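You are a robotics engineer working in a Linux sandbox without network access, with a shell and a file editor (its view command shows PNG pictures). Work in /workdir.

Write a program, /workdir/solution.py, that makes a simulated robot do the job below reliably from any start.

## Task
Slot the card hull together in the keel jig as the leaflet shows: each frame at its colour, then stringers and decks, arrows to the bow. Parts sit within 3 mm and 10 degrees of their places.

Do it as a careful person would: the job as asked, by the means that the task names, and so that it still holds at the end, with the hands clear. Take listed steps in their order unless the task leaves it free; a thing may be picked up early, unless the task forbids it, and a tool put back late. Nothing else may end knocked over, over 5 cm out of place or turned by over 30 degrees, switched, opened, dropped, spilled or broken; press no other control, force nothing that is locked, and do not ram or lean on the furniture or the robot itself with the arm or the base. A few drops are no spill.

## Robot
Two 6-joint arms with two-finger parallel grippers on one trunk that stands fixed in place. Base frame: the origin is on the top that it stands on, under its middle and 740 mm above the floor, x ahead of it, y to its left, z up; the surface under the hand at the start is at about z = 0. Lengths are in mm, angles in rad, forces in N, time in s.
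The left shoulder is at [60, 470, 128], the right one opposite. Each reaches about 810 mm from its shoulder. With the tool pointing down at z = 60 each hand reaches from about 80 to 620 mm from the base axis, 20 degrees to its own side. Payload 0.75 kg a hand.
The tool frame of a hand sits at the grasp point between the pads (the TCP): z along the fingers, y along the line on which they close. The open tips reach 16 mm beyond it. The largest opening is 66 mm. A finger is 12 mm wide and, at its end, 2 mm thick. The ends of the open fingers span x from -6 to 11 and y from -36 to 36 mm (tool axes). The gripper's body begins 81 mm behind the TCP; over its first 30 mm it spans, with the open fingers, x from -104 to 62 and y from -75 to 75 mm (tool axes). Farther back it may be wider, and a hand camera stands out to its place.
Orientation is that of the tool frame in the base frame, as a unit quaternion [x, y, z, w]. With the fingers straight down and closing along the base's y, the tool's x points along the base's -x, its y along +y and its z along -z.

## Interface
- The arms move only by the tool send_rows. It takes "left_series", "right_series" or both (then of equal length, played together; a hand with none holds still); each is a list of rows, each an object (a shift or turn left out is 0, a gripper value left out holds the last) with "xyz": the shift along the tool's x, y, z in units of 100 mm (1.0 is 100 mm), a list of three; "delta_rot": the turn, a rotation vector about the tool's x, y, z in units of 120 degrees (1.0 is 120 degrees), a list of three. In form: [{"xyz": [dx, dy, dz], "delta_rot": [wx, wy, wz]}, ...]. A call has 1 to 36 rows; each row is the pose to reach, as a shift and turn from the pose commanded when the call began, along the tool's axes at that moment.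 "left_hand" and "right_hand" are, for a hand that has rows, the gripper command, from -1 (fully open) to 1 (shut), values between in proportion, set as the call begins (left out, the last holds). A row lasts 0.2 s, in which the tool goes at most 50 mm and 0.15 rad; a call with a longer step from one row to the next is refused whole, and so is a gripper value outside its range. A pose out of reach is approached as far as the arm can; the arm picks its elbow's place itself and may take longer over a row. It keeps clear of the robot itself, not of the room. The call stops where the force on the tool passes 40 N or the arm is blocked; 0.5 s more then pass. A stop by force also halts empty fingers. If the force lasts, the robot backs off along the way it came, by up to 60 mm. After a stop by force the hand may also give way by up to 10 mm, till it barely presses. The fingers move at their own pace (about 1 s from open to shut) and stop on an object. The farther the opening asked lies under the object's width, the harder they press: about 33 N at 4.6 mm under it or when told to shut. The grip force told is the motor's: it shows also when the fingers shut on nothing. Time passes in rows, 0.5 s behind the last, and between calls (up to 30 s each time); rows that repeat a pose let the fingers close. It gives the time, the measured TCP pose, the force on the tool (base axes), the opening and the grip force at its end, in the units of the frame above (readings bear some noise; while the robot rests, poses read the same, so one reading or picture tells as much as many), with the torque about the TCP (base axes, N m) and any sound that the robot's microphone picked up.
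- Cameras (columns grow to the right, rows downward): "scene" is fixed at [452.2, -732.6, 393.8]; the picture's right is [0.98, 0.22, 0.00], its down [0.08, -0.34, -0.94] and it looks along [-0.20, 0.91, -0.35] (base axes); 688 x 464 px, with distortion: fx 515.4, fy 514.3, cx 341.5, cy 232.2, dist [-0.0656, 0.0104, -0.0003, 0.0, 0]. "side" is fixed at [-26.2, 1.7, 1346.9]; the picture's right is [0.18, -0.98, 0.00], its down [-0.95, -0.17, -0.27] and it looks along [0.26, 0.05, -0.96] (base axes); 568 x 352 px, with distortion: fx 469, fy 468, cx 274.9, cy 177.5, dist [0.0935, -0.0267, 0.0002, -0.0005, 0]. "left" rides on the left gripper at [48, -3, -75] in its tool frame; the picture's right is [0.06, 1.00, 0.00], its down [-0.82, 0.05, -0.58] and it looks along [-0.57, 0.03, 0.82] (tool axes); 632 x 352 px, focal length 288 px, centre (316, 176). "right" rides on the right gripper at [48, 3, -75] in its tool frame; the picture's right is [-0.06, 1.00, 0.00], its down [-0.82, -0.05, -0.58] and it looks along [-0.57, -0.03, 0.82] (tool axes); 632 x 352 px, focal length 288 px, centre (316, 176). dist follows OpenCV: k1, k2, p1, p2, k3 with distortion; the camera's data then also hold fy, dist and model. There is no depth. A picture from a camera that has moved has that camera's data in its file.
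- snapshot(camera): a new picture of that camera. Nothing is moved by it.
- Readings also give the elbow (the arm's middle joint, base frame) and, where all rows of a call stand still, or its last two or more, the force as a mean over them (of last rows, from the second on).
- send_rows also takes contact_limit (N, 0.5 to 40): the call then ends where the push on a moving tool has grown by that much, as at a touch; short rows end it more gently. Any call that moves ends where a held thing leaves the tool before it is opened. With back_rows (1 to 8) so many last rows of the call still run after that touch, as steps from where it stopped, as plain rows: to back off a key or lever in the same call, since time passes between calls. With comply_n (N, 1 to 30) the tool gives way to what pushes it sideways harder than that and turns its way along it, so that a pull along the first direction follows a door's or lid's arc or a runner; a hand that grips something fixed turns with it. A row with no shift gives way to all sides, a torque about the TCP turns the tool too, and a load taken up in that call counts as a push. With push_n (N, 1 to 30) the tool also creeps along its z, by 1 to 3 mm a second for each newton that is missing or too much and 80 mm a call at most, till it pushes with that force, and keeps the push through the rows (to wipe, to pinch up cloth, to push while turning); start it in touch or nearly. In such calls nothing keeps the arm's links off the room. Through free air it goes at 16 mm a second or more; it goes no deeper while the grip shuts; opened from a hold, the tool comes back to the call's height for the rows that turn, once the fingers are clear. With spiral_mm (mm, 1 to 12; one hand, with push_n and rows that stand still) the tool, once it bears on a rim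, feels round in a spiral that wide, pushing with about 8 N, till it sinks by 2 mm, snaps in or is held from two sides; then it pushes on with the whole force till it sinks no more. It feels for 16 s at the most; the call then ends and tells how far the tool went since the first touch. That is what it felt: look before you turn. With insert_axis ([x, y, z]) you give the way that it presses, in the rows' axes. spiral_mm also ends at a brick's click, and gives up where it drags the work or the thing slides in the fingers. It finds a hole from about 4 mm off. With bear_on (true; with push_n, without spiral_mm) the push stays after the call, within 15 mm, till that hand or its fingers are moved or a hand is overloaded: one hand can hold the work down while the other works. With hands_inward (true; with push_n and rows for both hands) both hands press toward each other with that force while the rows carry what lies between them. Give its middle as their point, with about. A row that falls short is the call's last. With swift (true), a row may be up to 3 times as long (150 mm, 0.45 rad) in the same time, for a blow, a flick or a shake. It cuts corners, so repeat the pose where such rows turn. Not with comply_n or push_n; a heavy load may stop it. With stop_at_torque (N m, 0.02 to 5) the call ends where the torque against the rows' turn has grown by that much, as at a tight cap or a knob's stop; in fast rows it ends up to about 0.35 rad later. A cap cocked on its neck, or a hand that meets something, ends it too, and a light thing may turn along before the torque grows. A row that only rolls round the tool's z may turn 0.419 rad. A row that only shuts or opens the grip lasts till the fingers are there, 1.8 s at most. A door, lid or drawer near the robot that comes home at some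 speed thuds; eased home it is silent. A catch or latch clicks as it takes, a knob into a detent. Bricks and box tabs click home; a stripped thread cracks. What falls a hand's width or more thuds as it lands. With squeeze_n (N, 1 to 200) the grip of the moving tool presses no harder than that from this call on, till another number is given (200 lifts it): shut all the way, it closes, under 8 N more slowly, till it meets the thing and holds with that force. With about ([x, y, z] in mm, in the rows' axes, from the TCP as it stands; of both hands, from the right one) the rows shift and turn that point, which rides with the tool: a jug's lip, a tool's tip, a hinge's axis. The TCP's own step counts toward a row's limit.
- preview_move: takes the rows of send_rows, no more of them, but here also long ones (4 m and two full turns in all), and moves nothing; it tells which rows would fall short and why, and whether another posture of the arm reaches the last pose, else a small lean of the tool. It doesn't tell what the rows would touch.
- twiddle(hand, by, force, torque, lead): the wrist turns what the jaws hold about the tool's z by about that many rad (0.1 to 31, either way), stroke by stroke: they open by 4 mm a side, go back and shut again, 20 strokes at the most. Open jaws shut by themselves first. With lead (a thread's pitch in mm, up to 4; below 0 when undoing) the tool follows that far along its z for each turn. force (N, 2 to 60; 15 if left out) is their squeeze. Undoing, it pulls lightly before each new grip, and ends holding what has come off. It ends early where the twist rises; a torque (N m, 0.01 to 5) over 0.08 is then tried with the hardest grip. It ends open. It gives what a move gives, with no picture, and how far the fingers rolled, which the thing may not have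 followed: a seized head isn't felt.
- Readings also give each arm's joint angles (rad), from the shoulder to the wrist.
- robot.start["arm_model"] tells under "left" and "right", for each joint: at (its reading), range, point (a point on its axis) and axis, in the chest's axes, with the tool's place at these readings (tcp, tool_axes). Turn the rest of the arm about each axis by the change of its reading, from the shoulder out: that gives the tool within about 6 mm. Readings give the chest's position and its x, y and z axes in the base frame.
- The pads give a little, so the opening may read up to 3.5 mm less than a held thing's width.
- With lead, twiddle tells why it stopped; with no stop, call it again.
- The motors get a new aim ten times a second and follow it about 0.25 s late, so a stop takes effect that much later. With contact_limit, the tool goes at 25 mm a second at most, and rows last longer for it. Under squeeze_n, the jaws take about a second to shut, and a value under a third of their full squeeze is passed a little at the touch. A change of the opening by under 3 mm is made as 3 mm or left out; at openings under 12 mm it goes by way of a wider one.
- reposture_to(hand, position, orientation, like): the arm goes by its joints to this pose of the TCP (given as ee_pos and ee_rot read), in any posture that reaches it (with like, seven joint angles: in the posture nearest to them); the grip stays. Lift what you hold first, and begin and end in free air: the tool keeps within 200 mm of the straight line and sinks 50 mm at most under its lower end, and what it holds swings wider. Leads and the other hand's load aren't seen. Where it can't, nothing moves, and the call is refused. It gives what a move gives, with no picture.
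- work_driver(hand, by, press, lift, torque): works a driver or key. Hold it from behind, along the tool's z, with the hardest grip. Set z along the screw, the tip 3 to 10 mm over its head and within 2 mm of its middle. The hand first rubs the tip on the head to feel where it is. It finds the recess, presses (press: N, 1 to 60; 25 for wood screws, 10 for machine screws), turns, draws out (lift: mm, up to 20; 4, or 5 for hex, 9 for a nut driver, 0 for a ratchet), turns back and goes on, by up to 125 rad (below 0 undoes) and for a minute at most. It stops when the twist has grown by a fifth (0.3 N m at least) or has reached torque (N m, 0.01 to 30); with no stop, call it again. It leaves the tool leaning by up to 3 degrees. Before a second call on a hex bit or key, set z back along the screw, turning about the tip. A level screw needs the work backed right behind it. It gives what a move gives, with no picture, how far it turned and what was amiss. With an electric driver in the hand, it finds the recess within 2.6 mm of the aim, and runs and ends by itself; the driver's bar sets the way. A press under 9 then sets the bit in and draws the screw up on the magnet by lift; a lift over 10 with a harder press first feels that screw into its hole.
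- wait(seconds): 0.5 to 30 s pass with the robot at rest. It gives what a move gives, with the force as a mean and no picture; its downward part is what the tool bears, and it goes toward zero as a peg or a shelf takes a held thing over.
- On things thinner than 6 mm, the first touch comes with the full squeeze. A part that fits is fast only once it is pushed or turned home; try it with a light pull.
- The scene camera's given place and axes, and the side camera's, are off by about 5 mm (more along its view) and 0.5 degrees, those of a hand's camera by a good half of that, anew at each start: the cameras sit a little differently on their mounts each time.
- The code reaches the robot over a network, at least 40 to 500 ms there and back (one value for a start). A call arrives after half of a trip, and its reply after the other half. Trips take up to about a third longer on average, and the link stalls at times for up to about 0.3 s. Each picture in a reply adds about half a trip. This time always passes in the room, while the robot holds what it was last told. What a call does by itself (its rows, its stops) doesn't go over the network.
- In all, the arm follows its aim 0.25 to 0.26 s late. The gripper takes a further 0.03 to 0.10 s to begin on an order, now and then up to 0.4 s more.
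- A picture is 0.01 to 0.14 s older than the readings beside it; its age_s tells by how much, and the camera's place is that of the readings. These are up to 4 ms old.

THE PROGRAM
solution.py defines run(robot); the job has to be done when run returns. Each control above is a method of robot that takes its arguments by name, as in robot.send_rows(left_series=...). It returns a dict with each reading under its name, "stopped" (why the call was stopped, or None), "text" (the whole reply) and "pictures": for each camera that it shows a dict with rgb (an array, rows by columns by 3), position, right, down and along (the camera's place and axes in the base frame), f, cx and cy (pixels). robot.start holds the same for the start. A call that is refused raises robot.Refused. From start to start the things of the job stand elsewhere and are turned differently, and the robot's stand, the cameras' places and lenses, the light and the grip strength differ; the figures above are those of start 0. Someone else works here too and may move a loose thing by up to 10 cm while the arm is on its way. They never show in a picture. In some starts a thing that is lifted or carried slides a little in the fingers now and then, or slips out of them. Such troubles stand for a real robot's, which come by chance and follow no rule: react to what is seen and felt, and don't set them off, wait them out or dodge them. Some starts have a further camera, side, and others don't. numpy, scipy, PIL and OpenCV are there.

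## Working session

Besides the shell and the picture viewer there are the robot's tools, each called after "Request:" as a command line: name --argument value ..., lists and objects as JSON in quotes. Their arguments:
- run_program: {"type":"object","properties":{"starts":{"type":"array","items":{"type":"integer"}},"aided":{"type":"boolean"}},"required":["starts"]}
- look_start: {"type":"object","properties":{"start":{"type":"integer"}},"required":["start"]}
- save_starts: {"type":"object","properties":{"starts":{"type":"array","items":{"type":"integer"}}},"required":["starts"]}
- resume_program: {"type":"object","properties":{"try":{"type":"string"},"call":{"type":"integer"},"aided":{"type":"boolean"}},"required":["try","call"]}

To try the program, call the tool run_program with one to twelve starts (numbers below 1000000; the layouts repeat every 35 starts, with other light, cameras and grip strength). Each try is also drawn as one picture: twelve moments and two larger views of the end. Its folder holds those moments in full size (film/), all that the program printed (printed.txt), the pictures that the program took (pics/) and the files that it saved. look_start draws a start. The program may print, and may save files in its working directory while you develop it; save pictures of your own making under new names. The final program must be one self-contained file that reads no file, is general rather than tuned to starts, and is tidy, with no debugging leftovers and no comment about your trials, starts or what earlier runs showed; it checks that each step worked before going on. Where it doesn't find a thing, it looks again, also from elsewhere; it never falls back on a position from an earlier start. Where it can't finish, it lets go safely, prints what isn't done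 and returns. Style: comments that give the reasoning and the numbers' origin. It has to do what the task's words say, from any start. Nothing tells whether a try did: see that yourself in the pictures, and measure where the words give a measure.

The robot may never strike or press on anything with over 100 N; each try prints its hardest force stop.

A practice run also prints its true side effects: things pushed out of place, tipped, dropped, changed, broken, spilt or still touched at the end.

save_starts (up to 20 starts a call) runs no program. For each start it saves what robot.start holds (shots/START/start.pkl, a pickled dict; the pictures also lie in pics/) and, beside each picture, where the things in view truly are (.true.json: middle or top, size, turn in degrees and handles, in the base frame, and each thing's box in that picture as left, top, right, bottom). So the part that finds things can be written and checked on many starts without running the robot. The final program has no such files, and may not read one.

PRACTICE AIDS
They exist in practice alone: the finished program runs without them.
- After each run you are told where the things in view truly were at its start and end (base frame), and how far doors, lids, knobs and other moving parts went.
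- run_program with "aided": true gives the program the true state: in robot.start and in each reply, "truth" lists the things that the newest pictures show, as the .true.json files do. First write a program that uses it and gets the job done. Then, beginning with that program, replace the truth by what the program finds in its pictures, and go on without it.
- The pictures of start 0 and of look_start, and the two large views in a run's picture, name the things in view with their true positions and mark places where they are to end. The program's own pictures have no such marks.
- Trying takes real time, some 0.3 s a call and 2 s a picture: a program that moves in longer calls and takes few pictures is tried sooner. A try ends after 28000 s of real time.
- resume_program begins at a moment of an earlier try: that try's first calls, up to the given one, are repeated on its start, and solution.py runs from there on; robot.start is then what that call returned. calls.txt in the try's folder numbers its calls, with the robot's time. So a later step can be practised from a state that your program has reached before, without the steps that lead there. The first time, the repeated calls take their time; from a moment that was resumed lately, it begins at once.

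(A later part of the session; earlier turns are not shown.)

```bash
cd /workdir; cat src/a_head.py src/b_models.py src/c_view.py
```

```text
"""Slots the card hull together in the keel jig.

The slots are 0.6 mm wider than the card, while the hands lie millimetres and degrees from where
they are read. So nothing is done by readings alone. Models of the bench and the parts are laid over
the hand cameras' pictures, edge on edge, and one Kalman filter keeps what that tells about the arms
and the parts. While one hand sets a part in, the other watches from the side.

Lengths are in mm and angles in rad unless degrees are named. Poses are 4 x 4 matrices. The bench
frame has its origin on the table under the middle of the frame rack, y to the bow and z up.
"""
import itertools

import cv2
import numpy as np
from numpy.linalg import inv, norm, solve
from scipy.optimize import linear_sum_assignment
from scipy.spatial import ConvexHull


# ---------------------------------------------------------------- poses

UP = np.array([0.0, 0.0, 1.0])
DOWN = np.diag([-1.0, 1.0, -1.0])  # the tool with its fingers straight down


def skew(v):
    return np.array([[0, -v[2], v[1]], [v[2], 0, -v[0]], [-v[1], v[0], 0]], float)


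def rotation(vector):
    return cv2.Rodrigues(np.asarray(vector, float))[0]


def rotation_vector(matrix):
    q = quaternion(matrix)
    return q[:3] * 2 * np.arctan2(norm(q[:3]), q[3]) / max(norm(q[:3]), 1e-12)


def quaternion(m):
    """[x, y, z, w] with w >= 0, taken from the best conditioned row of the outer product."""
    trace = m[0, 0] + m[1, 1] + m[2, 2]
    outer = np.empty((4, 4))
    outer[:3, :3] = m + m.T + (1 - trace) * np.eye(3)
    outer[3] = outer[:, 3] = m[2, 1] - m[1, 2], m[0, 2] - m[2, 0], m[1, 0] - m[0, 1], 1 + trace
    q = outer[outer.diagonal().argmax()]
    return q / norm(q) * (1 if q[3] >= 0 else -1)


def from_quaternion(q):
    q = np.asarray(q, float) / norm(q)
    s = skew(q[:3])
    return np.eye(3) + 2 * q[3] * s + 2 * s @ s


def pose(turn=np.eye(3), at=(0, 0, 0)):
    m = np.eye(4)
    m[:3, :3], m[:3, 3] = turn, at
    return m


def shift(x=0.0, y=0.0, z=0.0):
    return pose(at=(x, y, z))


def turn(x=0.0, y=0.0, z=0.0):
    """The pose that turns by a rotation vector given in degrees."""
    return pose(rotation(np.radians([x, y, z])))


def nudge(twist):
    """The pose that shifts by twist[:3] and turns by twist[3:]."""
    return pose(rotation(twist[3:]), twist[:3])


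def difference(a, b):
    """The shift and turn that lead from pose a to pose b, in the axes that both are given in."""
    return np.r_[b[:3, 3] - a[:3, 3], rotation_vector(b[:3, :3] @ a[:3, :3].T)]


def adjoint(m):
    """Carries a twist from the axes of pose m to the axes that m is given in."""
    a = np.zeros((6, 6))
    a[:3, :3] = a[3:, 3:] = m[:3, :3]
    a[:3, 3:] = skew(m[:3, 3]) @ m[:3, :3]
    return a


def carry(m, points):
    return np.asarray(points) @ m[:3, :3].T + m[:3, 3]


def heading(m):
    """The turn of a pose about the vertical, in degrees; a lean does not count."""
    return np.degrees(np.arctan2(m[1, 0] - m[0, 1], m[0, 0] + m[1, 1]))


def spread(shifts, degrees):
    """Standard deviations of a pose: along x, y, z and about x, y, z."""
    return np.r_[np.broadcast_to(shifts, 3), np.radians(np.broadcast_to(degrees, 3))]


# ---------------------------------------------------------------- models

# Colours as the cameras give them on faces that look up; upright faces are about half as bright.
# 'none' stands for whatever hides things and has no colour to rely on.
PAINT = dict(none=(128, 128, 128), table=(235, 205, 150), mat=(65, 113, 80), wood=(190, 152, 90),
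             block=(200, 165, 100), card=(175, 150, 92), flute=(148, 137, 100), grey=(180, 188, 154),
             steel=(220, 220, 190), red=(220, 52, 38), orange=(222, 102, 26), yellow=(235, 180, 28),
             green=(26, 120, 75), teal=(50, 170, 150), blue=(57, 117, 205), purple=(110, 65, 125),
             pink=(238, 130, 130), black=(46, 45, 37), white=(225, 235, 208), lawn=(44, 170, 112),
             slate=(155, 163, 146), ink=(30, 30, 30))

# The kit's dimensions, here and in the functions below, are measured from close pictures of it,
# to about 0.2 mm. All card is 4 thick and all slots are 4.6 wide, most with a mouth 2.5 wider a side.
# Frames in the leaflet's order, bow to stern: half-widths at the top, 20 up, and at the foot.
FRAMES = dict(red=(21, 17.2, 10), orange=(32, 26, 17), yellow=(39, 32.5, 20), green=(44, 37.4, 23),
              teal=(46, 40, 25), blue=(46, 40.6, 26.7), purple=(45, 39.9, 27), pink=(42, 37.2, 25),
              black=(38, 33.3, 22))
UNSLOTTED = ('red', 'orange', 'black')  # the stringers end between orange and black
STATIONS = {colour: 145 - 42 * i for i, colour in enumerate(FRAMES)}  # slots along the keel
TABS = (166, 124, 82, -2, -44, -86, -128, -170)
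# Decks in the leaflet's order: colour, half-widths along it, its two slots, its place along the keel.
DECKS = dict(bow=('red', [(31.5, -52), (21, -11), (2, 52)], (10, -32), 156),
             fore=('white', [(46, -62), (44.3, -21), (39.2, 21), (32.3, 62)], (42, -42), 40),
             middle=('lawn', [(45, -41), (46, 0), (46, 41)], (21, -21), -65),
             stern=('slate', [(36.1, -51), (38, -32), (42, 10), (45, 51)], (31, -11), -159))
JIG_X = -118
KEEL_SEAT = shift(JIG_X, 5, 14)
KEEL_REST = shift(138, 5, 6)
STRINGER_RESTS = (shift(74, 0, 6), shift(106, 0, 6))
RACK_SLOTS = [shift(0, y, 6) for y in range(-160, 161, 40)]


class Shape:
    """Flat faces with a paint each, and the edges at which they meet."""

    def __init__(self):
        self.faces, self.paints, self.normals, self.lifts, self.edges = [], [], [], [], []

    def face(self, points, paint, normal, lift=0.0):
        self.faces.append(np.asarray(points, float))
        self.paints.append(paint)
        self.normals.append(normal)
        self.lifts.append(lift)  # a print is drawn this far over what it is printed on
        return len(self.faces) - 1

    def prism(self, outline, axis, low, high, paint, rim=None):
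        outline = np.array(outline, float)
        ahead = np.roll(outline, -1, 0)
        sense = np.sign(np.sum(outline[:, 0] * ahead[:, 1] - outline[:, 1] * ahead[:, 0]))
        a, b = np.insert(outline, axis, low, 1), np.insert(outline, axis, high, 1)
        foot, top = self.face(a, paint, -np.eye(3)[axis]), self.face(b, paint, np.eye(3)[axis])
        for i, d in enumerate(ahead - outline):
            j = (i + 1) % len(outline)
            normal = np.insert(sense * np.array([d[1], -d[0]]) / norm(d), axis, 0)
            side = self.face([a[i], a[j], b[j], b[i]], rim or paint, normal)
            self.edges += [(a[i], a[j], foot, side), (b[i], b[j], top, side), (a[j], b[j], side, top + 1 + j)]
        return self

    def box(self, x, y, z, paint):
        return self.prism(rectangle(x, y), 2, *z, paint)

    def mark(self, outline, axis, at, paint, facing=1, lift=0.3):
        points = np.insert(np.array(outline, float), axis, at, 1)
        face = self.face(points, paint, facing * np.eye(3)[axis], lift)
        self.edges += [(points[i - 1], points[i], face, face) for i in range(len(points))]
        return self

    def screen(self, points):
        """A convex body that only hides what lies behind it."""
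        points = np.array(points, float)
        hull = ConvexHull(points)
        for corners, plane in zip(hull.simplices, hull.equations):
            self.face(points[corners], 'none', plane[:3])
        return self

    def done(self):
        self.corners = np.vstack(self.faces)
        self.cuts = np.cumsum([0] + [len(face) for face in self.faces])
        self.normals, self.lifts = np.array(self.normals, float), np.array(self.lifts)
        self.colours = np.array([PAINT[paint] for paint in self.paints], float)
        self.starts, self.ends = (np.array([e[k] for e in self.edges]).reshape(-1, 3) for k in (0, 1))
        self.between = np.array([e[2:] for e in self.edges], int).reshape(-1, 2)
        return self


def rectangle(x, y):
    return [(x[0], y[0]), (x[1], y[0]), (x[1], y[1]), (x[0], y[1])]


def mirrored(half):
    return half + [(-across, along) for across, along in half[::-1]]


def notch(middle, top, depth):
    """A slot with its mouth, as part of an outline that runs towards lower numbers."""
    return [(middle + x, top - z) for x, z in mirrored([(4.8, 0), (2.3, 4), (2.3, depth)])]


def bench_shape():
    shape = Shape()

    def cheeks(axis, middle, span, foot, top):
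        for side in (-1, 1):
            outline = [(2.3, foot), (11.5, foot), (11.5, top), (5.3, top), (2.3, top - 3.5)]
            shape.prism([(middle + side * x, z) for x, z in outline], axis, *span, 'block')

    def screw(x, y, z):
        corners = np.arange(6) * np.pi / 3
        shape.mark(np.c_[x + 3.8 * np.cos(corners), y + 3.8 * np.sin(corners)], 2, z + 0.5, 'steel')

    shape.face(np.insert(rectangle((-900, 900), (-900, 900)), 2, 0, 1), 'table', UP, -0.3)
    shape.mark(rectangle((-180, 170), (-360, 360)), 2, 0, 'mat', lift=0)
    shape.screen([(x, y, z) for x, z in ((160, 0), (310, 260), (310, 0)) for y in (-200, 200)])  # leaflet
    # The jig: a board with three pairs of cheeks, a stop at each end and the arrow to the bow.
    shape.box((JIG_X - 32, JIG_X + 32), (-218, 202), (0, 14), 'wood')
    for y in (-165, 3, 129):
        cheeks(1, JIG_X, (y - 10, y + 10), 14, 31)
    for stop in ([(-215.7, 14), (-205.6, 14), (-205.6, 28), (-209.6, 32), (-215.7, 32)],
                 [(179.7, 14), (191.7, 14), (191.7, 24), (186.6, 24)]):
        shape.prism(stop, 0, JIG_X - 12, JIG_X + 12, 'block')
    shape.mark([(JIG_X - 28, 176), (JIG_X - 14, 176), (JIG_X - 21, 191)], 2, 14, 'red', lift=0.1)
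    # The rack of the frames, and the two rests of the stringers and the keel.
    shape.box((-35, 35), (-186, 186), (0, 6), 'wood')
    for slot in RACK_SLOTS:
        cheeks(0, slot[1, 3], (-25, 25), 6, 22)
    for side in (-1, 1):
        for x, y, z in ((JIG_X + 22 * side, -206, 14), (JIG_X + 22 * side, 190, 14),
                        (29 * side, -180, 6), (29 * side, 180, 6)):
            screw(x, y, z)
        span = (95 * side - 11, 95 * side + 11)
        shape.box((60, 152), span, (0, 6), 'wood')
        for x, top in ((74, 13), (106, 13), (138, 24)):
            cheeks(1, x, span, 6, top)
    return shape.done()


# Each part has its origin in the middle of its lower edge or face, and the bench's axes when seated.

def keel_shape():
    shape, outline = Shape(), [(-210, 0), (174, 0), (210, 52)]
    for colour, y in STATIONS.items():
        if y + 21 in TABS:
            outline += [(y + 21 + d, z) for d, z in mirrored([(6, 52), (6, 55.5), (3.5, 60)])]
        outline += notch(y, 52, 26)
        for side in (-1, 1):
            shape.mark(rectangle((y - 8, y + 8), (8.5, 24.5)), 0, 2 * side, colour, side)
    return shape.prism(outline + [(-210, 52)], 0, -2, 2, 'card', 'flute').done()


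def frame_shape(colour):
    top, waist, foot = FRAMES[colour]
    half = [(2.3, 24), (2.3, 4), (4.8, 0), (foot, 0), (waist, 20), (top, 50)]
    if colour not in UNSLOTTED:
        half += notch(22, 50, 16)
    return Shape().prism(mirrored(half), 1, -2, 2, colour).done()


def stringer_shape():
    return Shape().prism(mirrored([(139.5, 0), (142.5, 3), (142.5, 16)]), 0, -2, 2, 'grey', 'flute').done()


def deck_shape(name):
    paint, side, slots, _ = DECKS[name]
    shape = Shape().prism(mirrored(side), 2, 0, 4, paint, 'flute')
    for y in slots:
        shape.mark(rectangle((-2.3, 2.3), (y - 6.3, y + 6.3)), 2, 4, 'none')
    if name != 'bow':  # the bow deck's own point is its arrow
        shape.mark([(-3.7, slots[0] + 8.3), (3.7, slots[0] + 8.3), (0, slots[0] + 16)], 2, 4, 'ink')
    knob = np.mean(slots)
    return shape.box((-12, 12), (knob - 9, knob + 9), (4, 19), 'block').done()


# The middle of the fingertips in the tool frame, and three straight edges of a finger that its own
# camera sees in outline (y counts from the pad). Both are measured from the hand cameras' pictures.
TIP = np.array([3.3, 0.0, 15.8])
FINGER_EDGES = (((17.4, 21.5, -29), (9.2, 4.5, 11)), ((6, 0, 15.84), (0, 0, 15.84)),
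                ((-2.2, 0.2, 14), (-19, 4.9, -33)))


def finger_shape(side):
    """A finger, grown by 1 mm so that no edge is sought right at its rim."""
    wedge = [(x, y, 17) for x in (-2.5, 9.2) for y in (-0.8, 3.2)]
    knee = [(21.2, 5, -43), (21.2, 28.5, -43), (-24.5, 5, -44), (-24.5, 28.5, -44)]
    root = [(x, y, z) for x, z in ((24, -43), (32, -52), (32, -66), (-32, -66), (-25, -44)) for y in (5, 42)]
    flip = (1, side, 1)
    return Shape().screen(np.multiply(wedge + knee, flip)).screen(np.multiply(root, flip)).done()


def gripper_shape():
    """The gripper's body and wrist, as the other cameras see them."""
    return Shape().screen(list(itertools.product((-104, 62), (-75, 75), (-81, -130)))).screen(
        list(itertools.product((-40, 40), (-40, 40), (-130, -240)))).done()


# ---------------------------------------------------------------- pictures

NEAR = 8.0  # nothing nearer to a camera is drawn
# From the logarithms of red, green and blue to brightness and two hues. A shadow changes only the first.
HUES = np.array([[1, 1, 1], [1, -1, 0], [1, 1, -2]]) / np.sqrt([[3], [2], [6]])


def hues_of(rgb):
    return (np.log(np.add(rgb, 10.0)) @ HUES.T).astype(np.float32)


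def cut_near(corners):
    kept = []
    for a, b in zip(corners, np.roll(corners, -1, 0)):
        if a[2] >= NEAR:
            kept.append(a)
        if (a[2] >= NEAR) != (b[2] >= NEAR):
            kept.append(a + (b - a) * (NEAR - a[2]) / (b[2] - a[2]))
    return np.array(kept)


def sample(image, pixels):
    return cv2.remap(image, pixels.astype(np.float32), None, cv2.INTER_LINEAR, borderMode=cv2.BORDER_REPLICATE)


class Picture:
    """A picture freed from its lens's distortion."""

    def __init__(self, data):
        self.focal, self.centre = data['f'], np.array([data['cx'], data['cy']]) - 0.5
        self.read = pose(from_quaternion(quaternion(np.array([data['right'], data['down'], data['along']]).T)),
                         data['position'])
        self.rgb = np.ascontiguousarray(data['rgb'])
        if data.get('dist') is not None:
            lens, ideal = (np.array([[self.focal, 0, self.centre[0]], [0, fy, self.centre[1]], [0, 0, 1]])
                           for fy in (data.get('fy', self.focal), self.focal))
            self.rgb = cv2.undistort(self.rgb, lens, np.array(data['dist'], float), None, ideal)
        self.size = np.array(self.rgb.shape[1::-1])
        self.smooth = cv2.GaussianBlur(self.rgb.astype(np.float32), (0, 0), 0.6)
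        self.hues = hues_of(self.smooth)

    def pixels(self, points):
        return self.focal * points[..., :2] / np.maximum(points[..., 2:], NEAR) + self.centre

    def slopes(self, points, normals):
        """How far the pictures of points move along the normals under a twist in the camera's axes."""
        j = self.focal / points[:, 2:] * np.c_[normals, -np.sum(normals * points[:, :2], 1) / points[:, 2]]
        return np.c_[j, np.cross(points, j)]

    def steps(self, pixels, normals, expected, reach):
        """The four likeliest steps of colour within reach along each normal: offsets and weights.

        expected holds the step that the model predicts, or zeros where it can't tell.
        """
        t = np.arange(-reach - 1, reach + 1.01, 0.5)
        line = pixels[:, None] + t[:, None] * normals[:, None]
        beside = (normals[:, ::-1] * (1.2, -1.2))[:, None]
        colour = sum(sample(self.smooth, line + k * beside) for k in (-1, 0, 1)) / 3
        rise = colour[:, 4:] - colour[:, :-4]
        # Hue counts for more than brightness, which shadows change too.
        relative = rise / (cv2.blur(colour, (9, 1))[:, 2:-2] + 10) @ HUES.T * (0.5, 1.5, 1.5)
        expected = expected * (0.3, 1.5, 1.5)
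        size, wanted = norm(relative, axis=2), norm(expected, axis=1, keepdims=True)
        likeness = np.einsum('nsk,nk->ns', relative, expected) / np.maximum(size * wanted, 1e-9)
        weight = np.where(wanted > 0.2, np.clip(1.2 * likeness + 0.3, 0, 1), 0.5) * size**2 / (size**2 + 0.12**2)
        height = norm(rise @ HUES.T * (0.7, 1.3, 1.3), axis=2)
        a, b, c = height[:, :-2], height[:, 1:-1], height[:, 2:]
        weight = np.where((b >= a) & (b > c), weight[:, 1:-1], 0)
        offset = t[3:-3] + np.clip(0.25 * (a - c) / np.minimum(a - 2 * b + c, -1e-9), -0.5, 0.5)
        best = np.argsort(-weight, 1)[:, :4]
        return np.take_along_axis(offset, best, 1), np.take_along_axis(weight, best, 1)


def match(offsets, weights, width):
    """Shares each model edge out among the steps near it. Gives where it is drawn to, and how firmly."""
    share = weights * np.exp(-0.5 * (offsets / width) ** 2)
    total = share.sum(1)
    return (share * offsets).sum(1) / np.maximum(total, 1e-9), total / (total + 0.15)


class Drawing:
    """What a camera would see of some shapes: the face and its nearness (1 / depth) at each pixel."""

    def __init__(self, picture, camera, items):
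        self.picture = picture
        self.items = [(shape, inv(camera) @ place) for shape, place in items]
        self.firsts = np.cumsum([0] + [len(shape.faces) for shape, _ in items])
        self.face = np.full(picture.size[::-1], -1, np.int32)
        self.near = np.zeros(picture.size[::-1], np.float32)
        for first, (shape, place) in zip(self.firsts, self.items):
            self.draw(first, shape, place)
        # The last entry of each table stands for the pixels that show nothing.
        lit = [shape.colours * (0.6 + 0.4 * np.clip(shape.normals @ place[2, :3], -0.3, 1))[:, None] for shape, place in items]
        self.hues = hues_of(np.vstack(lit + [(0, 0, 0)]))
        self.paints = np.array([paint for shape, _ in items for paint in shape.paints] + ['none'])
        self.owner = np.r_[np.repeat(np.arange(len(items)), np.diff(self.firsts)), -1]

    def draw(self, first, shape, place):
        picture, heads = self.picture, shape.cuts[:-1]
        corners, normals = carry(place, shape.corners), shape.normals @ place[:3, :3].T
        planes, pixels = np.sum(normals * corners[heads], 1), picture.pixels(corners)
        nearest, farthest = np.minimum.reduceat(corners[:, 2], heads), np.maximum.reduceat(corners[:, 2], heads)
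        inside = ((np.maximum.reduceat(pixels, heads) > 0) & (np.minimum.reduceat(pixels, heads) < picture.size)).all(1)
        xs, ys = (((np.arange(n) - c) / picture.focal).astype(np.float32) for n, c in zip(picture.size, picture.centre))
        for k in np.flatnonzero((planes < -0.5) & (farthest > NEAR) & (inside | (nearest < NEAR))):
            own = slice(*shape.cuts[k:k + 2])
            outline = pixels[own] if nearest[k] >= NEAR else picture.pixels(cut_near(corners[own]))
            x0, y0 = np.maximum(outline.min(0), 0).astype(int)
            x1, y1 = np.minimum(outline.max(0) + 2, picture.size).astype(int)
            if x1 <= x0 or y1 <= y0:
                continue
            mask = np.zeros((y1 - y0, x1 - x0), np.uint8)
            cv2.fillPoly(mask, [np.round((outline - (x0, y0)) * 16).astype(np.int32)], 1, shift=4)
            a, b, c = (normals[k] / (planes[k] + shape.lifts[k])).tolist()
            near = np.minimum(a * xs[x0:x1] + (b * ys[y0:y1, None] + c), 1 / max(float(nearest[k]) - 2, NEAR))
            mask = mask.view(bool) & (near > self.near[y0:y1, x0:x1])
            np.copyto(self.near[y0:y1, x0:x1], near, where=mask)
            self.face[y0:y1, x0:x1][mask] = first + k

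    def surface(self, pitch):
        """Pixels on a grid that show a known paint: their faces, and their points in the camera's axes."""
        rows, columns = np.nonzero((self.paints != 'none')[self.face[::pitch, ::pitch]])
        rows, columns = rows * pitch, columns * pitch
        rays = np.c_[(np.c_[columns, rows] - self.picture.centre) / self.picture.focal, np.ones(len(rows))]
        return self.face[rows, columns], rays / self.near[rows, columns, None]

    def edges(self, index, pitch=5.0):
        """Points on the visible edges of one item: in its own axes, as pixels, with the edges' normals
        in the picture, the steps of colour to expect there and the number of points on the same edge."""
        (shape, place), picture = self.items[index], self.picture
        a, b = carry(place, shape.starts), carry(place, shape.ends)
        normals = shape.normals[shape.between]
        facing = np.sum(normals @ place[:3, :3].T * a[:, None], 2) < 0
        marked = (np.sum(normals[:, 0] * normals[:, 1], 1) < 0.8) | (shape.between[:, 0] == shape.between[:, 1])
        shown = np.flatnonzero(((facing[:, 0] != facing[:, 1]) | (facing[:, 0] & marked))
                               & (np.maximum(a[:, 2], b[:, 2]) > NEAR))
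        a, b = a[shown], b[shown]
        depth = b[:, 2:] - a[:, 2:]
        cut = a + (b - a) * (NEAR - a[:, 2:]) / np.where(np.abs(depth) < 1e-9, 1e-9, depth)
        a, b = np.where(a[:, 2:] < NEAR, cut, a), np.where(b[:, 2:] < NEAR, cut, b)
        start, run = picture.pixels(a), picture.pixels(b) - picture.pixels(a)
        length = norm(run, axis=1)
        count = np.where(length < 3.5, 0, np.maximum(1, (length - 2) // pitch)).astype(int)
        i = np.repeat(np.arange(len(shown)), count)
        along = (np.arange(len(i)) - np.repeat(np.cumsum(count) - count, count) + 0.5) / count[i]
        pixels = start[i] + run[i] * along[:, None]
        inside = ((pixels > 3) & (pixels < picture.size - 4)).all(1)
        i, along, pixels = i[inside], along[inside], pixels[inside]
        across = run[i, ::-1] * (-1, 1) / length[i, None]
        along = along / b[i, 2] / (along / b[i, 2] + (1 - along) / a[i, 2])  # from the picture into space
        points = a[i] + (b - a)[i] * along[:, None]
        # An edge shows if one of its own faces lies beside it, and nothing nearer on the other side.
        sides = [tuple(np.round(pixels + k * across).astype(int).T[::-1]) for k in (-1.6, 1.6)]
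        left, right = (self.face[side] for side in sides)
        own = [(shape.between[shown[i]] + self.firsts[index] == face[:, None]).any(1) for face in (left, right)]
        behind = [self.near[side] < 1 / (0.97 * points[:, 2] - 2) for side in sides]
        seen = (left != right) & (own[0] | own[1]) & (own[0] | behind[0]) & (own[1] | behind[1])
        told = (self.paints[left] != 'none') & (self.paints[right] != 'none') & (self.paints[left] != self.paints[right])
        expected = (self.hues[right] - self.hues[left]) * told[:, None]
        fellows = np.bincount(i[seen], minlength=len(shown))[i]
        return [v[seen] for v in (carry(inv(place), points), pixels, across, expected, fellows)]
```

```bash
cd /workdir; cat src/d_world.py src/e_hand.py
```

```text
# ---------------------------------------------------------------- the filter

class Body:
    """A shape whose pose the filter keeps: on the bench or, if it has a holder, in that hand or body."""

    def __init__(self, world, name, shape):
        self.world, self.name, self.shape = world, name, shape
        self.index = world.reserve(np.ones(6))
        self.anchor = self.holder = None  # no anchor: its place isn't known
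        self.rest = 0.0                   # the height of what it lies on before it is set in

    def put(self, anchor, doubt, about=(0, 0, 0)):
        self.anchor = anchor
        self.world.forget(self.index, spread(0.01, 0.01))
        self.loosen(doubt, about)

    def loosen(self, doubt, about=(0, 0, 0)):
        """Allows that it has shifted, or turned about one of its points, since it was last seen."""
        spreading = adjoint(shift(*about)) * doubt
        self.world.covariance[np.ix_(self.index, self.index)] += spreading @ spreading.T

    def own(self):
        return self.anchor @ nudge(self.world.x[self.index])

    def locate(self):
        """Its pose on the bench, and the twist that each of the filter's states gives that."""
        frame, slopes = self.holder.locate() if self.holder else (np.eye(4), self.world.blank())
        place = frame @ self.own()
        slopes[:, self.index] = adjoint(place)
        return place, slopes

    @property
    def place(self):
        return self.locate()[0]


class FixedCamera:
    def __init__(self, world, picture):
        self.world, self.read = world, picture.read
        self.index = world.reserve(spread((5, 5, 10), 0.5))  # as far off as the task says

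    def camera(self):
        base, slopes = self.world.base()
        place = base @ self.read @ nudge(self.world.x[self.index])
        slopes[:, self.index] = adjoint(place)
        return place, slopes


def climb(score, covariance, random, counts, keep=25):
    """The best twist under a Gaussian prior, by drawing ever closer round the best draws.

    score(twists, stage) rates many twists at once; it should judge more sharply at later stages.
    """
    values, axes = np.linalg.eigh(covariance)
    scale = axes * np.sqrt(np.maximum(values, 0))
    best, scatter = np.zeros((1, 6)), 1.3 * np.eye(6)
    for stage, count in enumerate(counts):
        draws = best[random.integers(len(best), size=count)] + random.normal(size=(count, 6)) @ scatter
        draws[:len(best)] = best
        marks = score(draws @ scale.T, stage) - 0.003 * np.sum(draws**2, 1)
        best = draws[np.argsort(-marks)[:keep]]
        scatter = 0.5 * np.linalg.cholesky(np.cov(best.T) + 1e-5 * np.eye(6)).T
    return scale @ best[0]


def least_steps(slopes, covariance):
    """The least unlikely steps of the state that bring about each of six twists."""
    gain = covariance @ slopes.T
    return gain @ inv(slopes @ gain + 1e-10 * np.eye(6))


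class World:
    """What is known of the bench, the arms and the parts: one state x with its covariance."""

    def __init__(self):
        self.x, self.covariance = np.zeros(0), np.zeros((0, 0))
        self.random = np.random.default_rng(0)
        self.hands, self.parts = [], []
        # The search for the bench starts in the middle of what both arms reach, and is wide.
        self.stand, self.index = shift(350, 50), self.reserve(spread((60, 80, 1), (0.15, 0.15, 4)))
        self.bench = Body(self, 'bench', bench_shape())
        self.bench.put(np.eye(4), np.zeros(6))
        self.edges = []  # what the last fit found of each body in each picture

    def reserve(self, doubt):
        first, count = len(self.x), len(doubt)
        self.x, self.covariance = np.pad(self.x, (0, count)), np.pad(self.covariance, (0, count))
        index = np.arange(first, first + count)
        self.forget(index, doubt)
        return index

    def forget(self, index, doubt, kept=0.0):
        """Lets states fade to zero, where they have the given doubt; kept is the share that stays."""
        self.x[index] *= kept
        self.covariance[index] *= kept
        self.covariance[:, index] *= kept
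        self.unsettle(index, doubt * np.sqrt(1 - kept**2))

    def unsettle(self, index, doubt):
        self.covariance[index, index] += doubt**2

    def blank(self):
        return np.zeros((6, len(self.x)))

    def base(self):
        """The robot's base in the bench frame, and its slopes."""
        slopes = self.blank()
        slopes[:, self.index] = -np.eye(6)
        return inv(self.stand @ nudge(self.x[self.index])), slopes

    def bodies(self):
        return [self.bench] + [part for part in self.parts if part.anchor is not None]

    def screens(self, viewer):
        return [item for hand in self.hands for item in hand.screens(hand is not viewer)]

    def draw(self, picture, viewer, extra=(), without=None):
        items = [(body.shape, body.place) for body in self.bodies() if body is not without]
        return Drawing(picture, viewer.camera()[0], items + list(extra) + self.screens(viewer))

    def relative(self, body, camera):
        """A body's pose in a camera's axes, and the slopes of that."""
        (place, slopes), back = body.locate(), inv(camera[0])
        return back @ place, adjoint(back) @ (slopes - camera[1])

    def lock(self, picture, viewer):
        """Brings the model roughly onto a picture that it is far from, by the hues of whole faces."""
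        camera = viewer.camera()
        drawing = Drawing(picture, camera[0], [(body.shape, body.place) for body in self.bodies()])
        faces, points = drawing.surface(4)
        # The table's far reaches are left out: the model knows nothing of what stands there.
        near = (np.abs(carry(camera[0], points)[:, :2] + (25, 0)) < (215, 400)).all(1)
        chosen = self.random.permutation(np.flatnonzero(near))[:700]
        if len(chosen) < 100:
            return
        points, wanted = points[chosen].astype(np.float32), (drawing.hues[faces[chosen]] * (0.3, 1, 1)).astype(np.float32)
        free = (Drawing(picture, camera[0], self.screens(viewer)).face < 0).astype(np.float32)[..., None]
        free[[0, -1]] = free[:, [0, -1]] = 0
        blurs = (7, 5, 3.5, 2.5, 2, 1.5, 1.5)
        layers = {b: cv2.GaussianBlur(np.dstack([picture.hues * np.float32((0.3, 1, 1)) * free, free]), (0, 0), b)
                  for b in set(blurs)}

        def likeness(twists, stage):
            v, w = (part[:, None].astype(np.float32) for part in (twists[:, :3], twists[:, 3:]))
            step = v + np.cross(w, points)
            seen = sample(layers[blurs[stage]], picture.pixels(points + step + np.cross(w, step) / 2))
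            weight = seen[..., 3:]
            seen, total = seen[..., :3] / np.maximum(weight, 0.05), weight.sum(1, keepdims=True) + 1
            a, b = (c - np.sum(weight * c, 1, keepdims=True) / total for c in (seen, wanted))
            ab, aa, bb = (np.sum(weight * c, (1, 2)) for c in (a * b, a * a, b * b))
            return ab / np.sqrt(aa * bb + 1e-6) * np.minimum(1, total.ravel() / 250)

        slopes = self.relative(self.bench, camera)[1]
        twist = climb(likeness, slopes @ self.covariance @ slopes.T, self.random, (1500, 600, 400, 400, 300, 300, 300))
        self.x += least_steps(slopes, self.covariance) @ twist

    def measure(self, views, bodies, covariance, widest):
        """Seeks steps of colour across the model's edges, each body's as far as it is in doubt."""
        found = []
        for picture, viewer in views:
            drawing, camera = self.draw(picture, viewer), viewer.camera()
            for index, body in enumerate(self.bodies()):
                if body not in bodies or not len(body.shape.edges) or not len((edges := drawing.edges(index))[0]):
                    continue
                points, pixels, normals, expected, fellows = edges
                place, slopes = self.relative(body, camera)
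                rows = picture.slopes(carry(place, points), normals)
                doubt = np.sqrt(np.sum(rows @ (slopes @ covariance @ slopes.T) * rows, 1))
                reach = int(np.clip(3 * np.percentile(doubt, 80) + 3, 3, widest))
                offsets, weights = picture.steps(pixels, normals, expected, reach)
                # Points on one edge share its error in the model, so many count little more than a few.
                found.append(dict(picture=picture, viewer=viewer, body=body, points=points, pixels=pixels,
                                  normals=normals, offsets=offsets, weights=weights, worth=1 / (1 + fellows / 10),
                                  rows=rows, slopes=slopes, doubt=doubt))
        return found

    def search(self, found, covariance):
        """Moves the first body, and all that goes with it, to where most edges meet a step."""
        if sum(len(f['rows']) for f in found) < 8:
            return
        lead = found[0]['slopes']
        steps = least_steps(lead, covariance)
        rows = np.vstack([f['rows'] @ (f['slopes'] @ steps) for f in found]).astype(np.float32)
        offsets, weights, worth, doubt = (np.concatenate([f[key] for f in found]).astype(np.float32)
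                                          for key in ('offsets', 'weights', 'worth', 'doubt'))
        some = self.random.choice(len(rows), min(len(rows), 250), replace=False, p=worth / worth.sum())
        rows, offsets, weights = rows[some], offsets[some].T, weights[some].T
        widths = np.geomspace(np.clip(0.5 * np.median(doubt), 1, 3), 0.8, 5).tolist()

        def met(twists, stage):
            moved = twists.astype(np.float32) @ rows.T
            return np.max([w / (1 + ((o - moved) / widths[stage]) ** 2) for o, w in zip(offsets, weights)], 0).mean(1)

        self.x += steps @ climb(met, lead @ covariance @ lead.T, self.random, (1200, 500, 300, 300, 300))

    def refine(self, found, prior, widths):
        """Gauss-Newton steps on the edges and the prior. Gives the covariance that results."""
        known = information = inv(self.covariance)
        for width in widths:
            information, pull = known.copy(), known @ (prior - self.x)
            for f in found:
                place, slopes = self.relative(f['body'], f['viewer'].camera())
                points = carry(place, f['points'])
                gone = np.sum((f['picture'].pixels(points) - f['pixels']) * f['normals'], 1)
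                miss, firm = match(f['offsets'] - gone[:, None], f['weights'], width)
                f['support'] = np.average(firm, weights=f['worth'])
                rows = f['picture'].slopes(points, f['normals'])
                weighted = rows.T * firm * f['worth'] / width**2
                information += slopes.T @ (weighted @ rows) @ slopes
                pull += slopes.T @ (weighted @ miss)
            self.x += solve(information, pull)
        return inv(information)

    def fit(self, views, doubtful, far):
        """Moves the state onto some pictures. Gives the covariance that goes with it, and the edges."""
        prior, covariance, fixed = self.x.copy(), self.covariance, []
        steady = [body for body in self.bodies() if body not in doubtful and body.holder is None]
        for picture, viewer in views:
            if far:
                self.lock(picture, viewer)
                slopes = self.relative(self.bench, viewer.camera())[1]
                covariance = inv(inv(covariance) + slopes.T @ np.diag(spread(6, 1) ** -2) @ slopes)
            found = self.measure([(picture, viewer)], steady, covariance, 14)
            self.search(found, covariance)
            fixed += self.measure([(picture, viewer)], steady, covariance, 5) if far else found
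            covariance = self.refine(fixed, prior, (1.5, 1.5, 1, 1))
        # The doubtful bodies are sought one by one, once the rest is in place, in all pictures at once.
        for body in doubtful:
            riders = [rider for rider in self.bodies() if rider.holder is body and rider not in doubtful]
            self.search(self.measure(views, [body] + riders, covariance, 24), covariance)
        found = self.measure(views, self.bodies(), covariance, 4)
        return self.refine(found, prior, (1.5, 1.2, 1, 0.8, 0.8, 0.8)), found

    def support(self, body, fewest=12, unseen=0.0):
        """The share of a body's edge points that the last fit bore out, in the picture that did it worst."""
        return min([f['support'] for f in self.edges if f['body'] is body and len(f['rows']) >= fewest], default=unseen)

    def see(self, views, doubtful=(), far=False):
        """Takes pictures in, each with its viewer, and tells if they fitted.

        A true fit bears out 55 to 80 % of the edges and a false one under half, so a poor fit is tried
        again from farther off and the best is kept. A glimpse of the bench is too little to judge by.
        """
        prior, fits = self.x, []
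        for attempt in range(4):
            self.x = prior.copy()
            covariance, self.edges = self.fit(views, doubtful, far or attempt > 1)
            fits.append((self.support(self.bench, 80, unseen=0.0 if attempt else 1.0), self.x, covariance, self.edges))
            if fits[-1][0] > 0.55:
                break
        support, self.x, covariance, self.edges = max(fits, key=lambda fit: fit[0])
        if support < 0.35:
            self.x = prior
            return False
        self.covariance = (covariance + covariance.T) / 2
        return True

    def seek(self, views, part, guesses, about=(0, 0, 0), least=0.42, enough=0.55, also=()):
        """Fits a part from guesses at its pose, each with its doubt, and tells if the best one is borne out.

        Wrong fits reach a support of about 0.35. The first fit that has enough of it is taken.
        """
        fits = [(least, part.anchor, self.x, self.covariance)]  # as it was
        for guess, doubt in guesses:
            self.x, self.covariance = fits[0][2].copy(), fits[0][3].copy()
            part.put(guess, doubt, about)
            merit = self.see(views, [*also, part]) * self.support(part)
            if merit > fits[0][0]:
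                fits.append((merit, guess, self.x, self.covariance))
            if merit > enough:
                break
        _, part.anchor, self.x, self.covariance = max(fits, key=lambda fit: fit[0])
        return len(fits) > 1


# ---------------------------------------------------------------- the arms

JOINTS = [0, 1, 3, 4, 5, 6]  # the third of the seven readings is no joint
WRIST = 200.0                # from the wrist's axes to the TCP
WANDER = spread(1.5, 0.4)    # what the joints' zero errors leave unexplained of a hand's pose


class Chain:
    """An arm's joints, from the robot's own description of them."""

    def __init__(self, model, chest):
        self.zero, self.limits = np.array(model['at'])[JOINTS], np.array(model['range'])[JOINTS]
        self.points, axes = carry(chest, np.array(model['point'])[JOINTS]), np.array(model['axis'])[JOINTS] @ chest[:3, :3].T
        self.axes = axes / norm(axes, axis=1, keepdims=True)
        self.tool = chest @ pose(from_quaternion(quaternion(np.array(model['tool_axes']).T)), model['tcp'])

    def forward(self, q):
        """The tool's pose, and the joints' places and axes."""
        m, places, axes = np.eye(4), [], []
        for point, axis, angle in zip(self.points, self.axes, q - self.zero):
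            places.append(m[:3, :3] @ point + m[:3, 3])
            axes.append(m[:3, :3] @ axis)
            r = rotation(axis * angle)
            m = m @ pose(r, point - r @ point)
        return m @ self.tool, np.array(places), np.array(axes)

    def inverse(self, goal, q):
        """The joints for a pose, on from those given; None if it is out of reach."""
        for _ in range(25):
            now, places, axes = self.forward(q)
            miss = difference(now, goal)
            if norm(miss[:3]) < 0.02 and norm(miss[3:]) < 1e-4:
                return q
            step = solve(np.vstack([np.cross(axes, now[:3, 3] - places).T, axes.T]) + 1e-9 * np.eye(6), miss)
            q = q + step * min(1, 0.5 / np.abs(step).max())
            if q[2] < self.limits[2, 0]:
                break
        return None

    def reach(self, goal):
        """The joints for a pose, with the elbow up and the wrist unwound; None if it is out of reach."""
        q, wrist = self.zero.copy(), carry(goal, (0, 0, -WRIST)) - self.points[0]
        now = self.tool[:3, 3] - self.points[0]
        q[0] += np.arctan2(np.cross(now, wrist) @ self.axes[0], now[:2] @ wrist[:2])
        tool, _, axes = self.forward(q)
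        q[5] += np.radians(heading(goal @ inv(tool))) * np.sign(axes[5, 2])
        q = self.inverse(goal, q)
        return None if q is None else (q + np.pi) % (2 * np.pi) - np.pi

    def play(self, q):
        """The middle and the half-width of the band in which friction holds each joint off its command.

        Measured by moving the joints to and fro. The shoulder's band grows with the lever it carries.
        """
        tool, places, axes = self.forward(q)
        lever = -np.cross(axes[1], tool[:3, 3] - places[1])[2]
        return (np.array([0, 0.053 * (lever - 70), 7.3, 0, 0, 0]) / 1000,
                np.array([2.3, 6 + 0.028 * lever, 8.5, 3.1, 4.4, 2.8]) / 1000)

    def room(self, q):
        """How far the nearest joint is from its stop, the wrist from being straight, or the elbow nearly so."""
        return min(np.min(q - self.limits[:, 0]), np.min(self.limits[:, 1] - q), q[4] - 0.15, (q[2] - 0.15) / 2)


def mount_from_fingers(picture, mount, opening):
    """The camera's pose in the tool frame, from the outline of the open fingers against the bench."""
    lines = [np.linspace(a, b, 4 + int(norm(np.subtract(a, b)) / 2.5)) + (0, opening / 2, 0) for a, b in FINGER_EDGES]
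    lines += [line[::-1] * (1, -1, 1) for line in lines]

    def outline(camera):
        pixels = [picture.pixels(carry(inv(camera), line)) for line in lines]
        runs = [(u[-1] - u[0]) / norm(u[-1] - u[0]) for u in pixels]
        normals = [np.tile((-run[1], run[0]), (len(u), 1)) for run, u in zip(runs, pixels)]
        return carry(inv(camera), np.vstack(lines)), np.vstack(pixels), np.vstack(normals)

    # First a grid of shifts, four times as wide as the mounts scatter: it gets brighter across the outline.
    light = cv2.GaussianBlur(np.log(picture.smooth.max(2) + 15), (0, 0), 1.5)
    slope = np.dstack([cv2.Sobel(light, -1, 1, 0), cv2.Sobel(light, -1, 0, 1)]) / 8
    points, _, normals = outline(mount)
    shifts = np.array(list(itertools.product(np.linspace(-8, 8, 23), np.linspace(-8, 8, 23), np.linspace(-14, 14, 21))))
    marks = np.tanh(np.sum(sample(slope, picture.pixels(points - shifts[:, None])) * normals, 2) / 0.08).mean(1)
    error = np.r_[shifts[marks.argmax()], 0, 0, 0]
    known = np.diag(spread((2, 2, 4), 0.2) ** -2)
    for width in (3, 2, 1.5, 1, 0.8, 0.8):
        points, pixels, normals = outline(mount @ nudge(error))
        miss, firm = match(*picture.steps(pixels, normals, np.tile((2.0, 0, 0), (len(pixels), 1)), 5), width)
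        rows = -picture.slopes(points, normals)
        error += solve(rows.T * firm @ rows + known, rows.T @ (firm * miss) - known @ error)
    return mount @ nudge(error), firm.mean()


class Hand:
    """One arm: where it truly is, by its readings and the filter, and what it was last told."""

    def __init__(self, world, name, start):
        self.world, self.name, self.side = world, name, 1 if name == 'left' else -1
        chest = pose(from_quaternion(quaternion(np.array(start['chest axes']).T)), start['chest position'])
        self.chain = Chain(start['arm_model'][name], chest)
        self.zeros = world.reserve(np.full(6, 0.04))  # they turn the tool by the task's 2 to 6 degrees
        self.wander = world.reserve(WANDER)
        self.fingers, self.gripper = [finger_shape(side) for side in (-1, 1)], gripper_shape()
        self.sent = self.seen_at = self.cache = None
        self.lag = np.zeros(6)  # what the joints trail by, beyond what play() expects
        self.take(start)
        self.mount = self.told_mount = inv(self.read) @ Picture(start['pictures'][name]).read

    def take(self, reply):
        self.read = pose(from_quaternion(reply[self.name + '_ee_rot']), reply[self.name + '_ee_pos'])
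        self.opening = reply[self.name + '_opening']
        # The joint readings come in steps of 1.5 mrad; the pose is read more finely.
        coarse = np.array(reply[self.name + '_joint angles'])[JOINTS]
        fine = self.chain.inverse(self.read, coarse)
        self.q = coarse if fine is None else fine

    def take_picture(self, picture):
        """The joints creep after a move, so the picture's own pose is newer than the last readings."""
        self.read = picture.read @ inv(self.told_mount)
        fine = self.chain.inverse(self.read, self.q)
        self.q = self.q if fine is None else fine

    def age(self):
        """Lets the filter know how far the arm has moved since it last took part in a picture."""
        if self.seen_at is not None:
            gone = difference(self.seen_at, self.read)
            gone = np.hypot(norm(gone[:3]), 150 * norm(gone[3:]))
            self.world.forget(self.wander, WANDER, min(0.995, np.exp(-0.5 * (gone / 120) ** 2)))
        self.seen_at = self.read

    def locate(self):
        """The tool's pose on the bench, and its slopes."""
        x = self.world.x
        key = np.r_[self.q, x[self.world.index], x[self.zeros], x[self.wander], len(x)].tobytes()
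        if self.cache is None or self.cache[0] != key:
            base, slopes = self.world.base()
            tool, places, axes = self.chain.forward(self.q + x[self.zeros])
            tool = base @ tool @ nudge(x[self.wander])
            slopes[:, self.zeros] = adjoint(base) @ np.vstack([np.cross(places, axes).T, axes.T])
            slopes[:, self.wander] = adjoint(tool)
            self.cache = key, tool, slopes
        return self.cache[1], self.cache[2].copy()

    @property
    def tool(self):
        return self.locate()[0]

    def camera(self):
        tool, slopes = self.locate()
        return tool @ self.mount, slopes

    def joints(self, tool, near=None):
        """What the joints must read for the tool to be truly there on the bench; None if they can't."""
        x = self.world.x
        goal = inv(self.world.base()[0]) @ tool @ inv(nudge(x[self.wander]))
        q = self.chain.reach(goal) if near is None else self.chain.inverse(goal, near + x[self.zeros])
        return None if q is None else q - x[self.zeros]

    def commands(self, path):
        """The poses to command so that the joints, trailing as they do, pass through those of the path.

        A joint that is to move is led by the edge of its band. One that is to stay gets the middle.
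        """
        poses, way = [], np.zeros(6)
        for before, q in zip([self.q] + path, path):
            way = np.clip(way + (q - before) / 0.001, -1, 1)
            middle, half = self.chain.play(q)
            poses.append(self.chain.forward(q - middle - self.lag + way * half)[0])
        return poses, np.abs(way) == 1

    def screens(self, whole):
        fingers = [(shape, self.tool @ shift(y=side * self.opening / 2)) for shape, side in zip(self.fingers, (-1, 1))]
        return fingers + [(self.gripper, self.tool)] * whole
```

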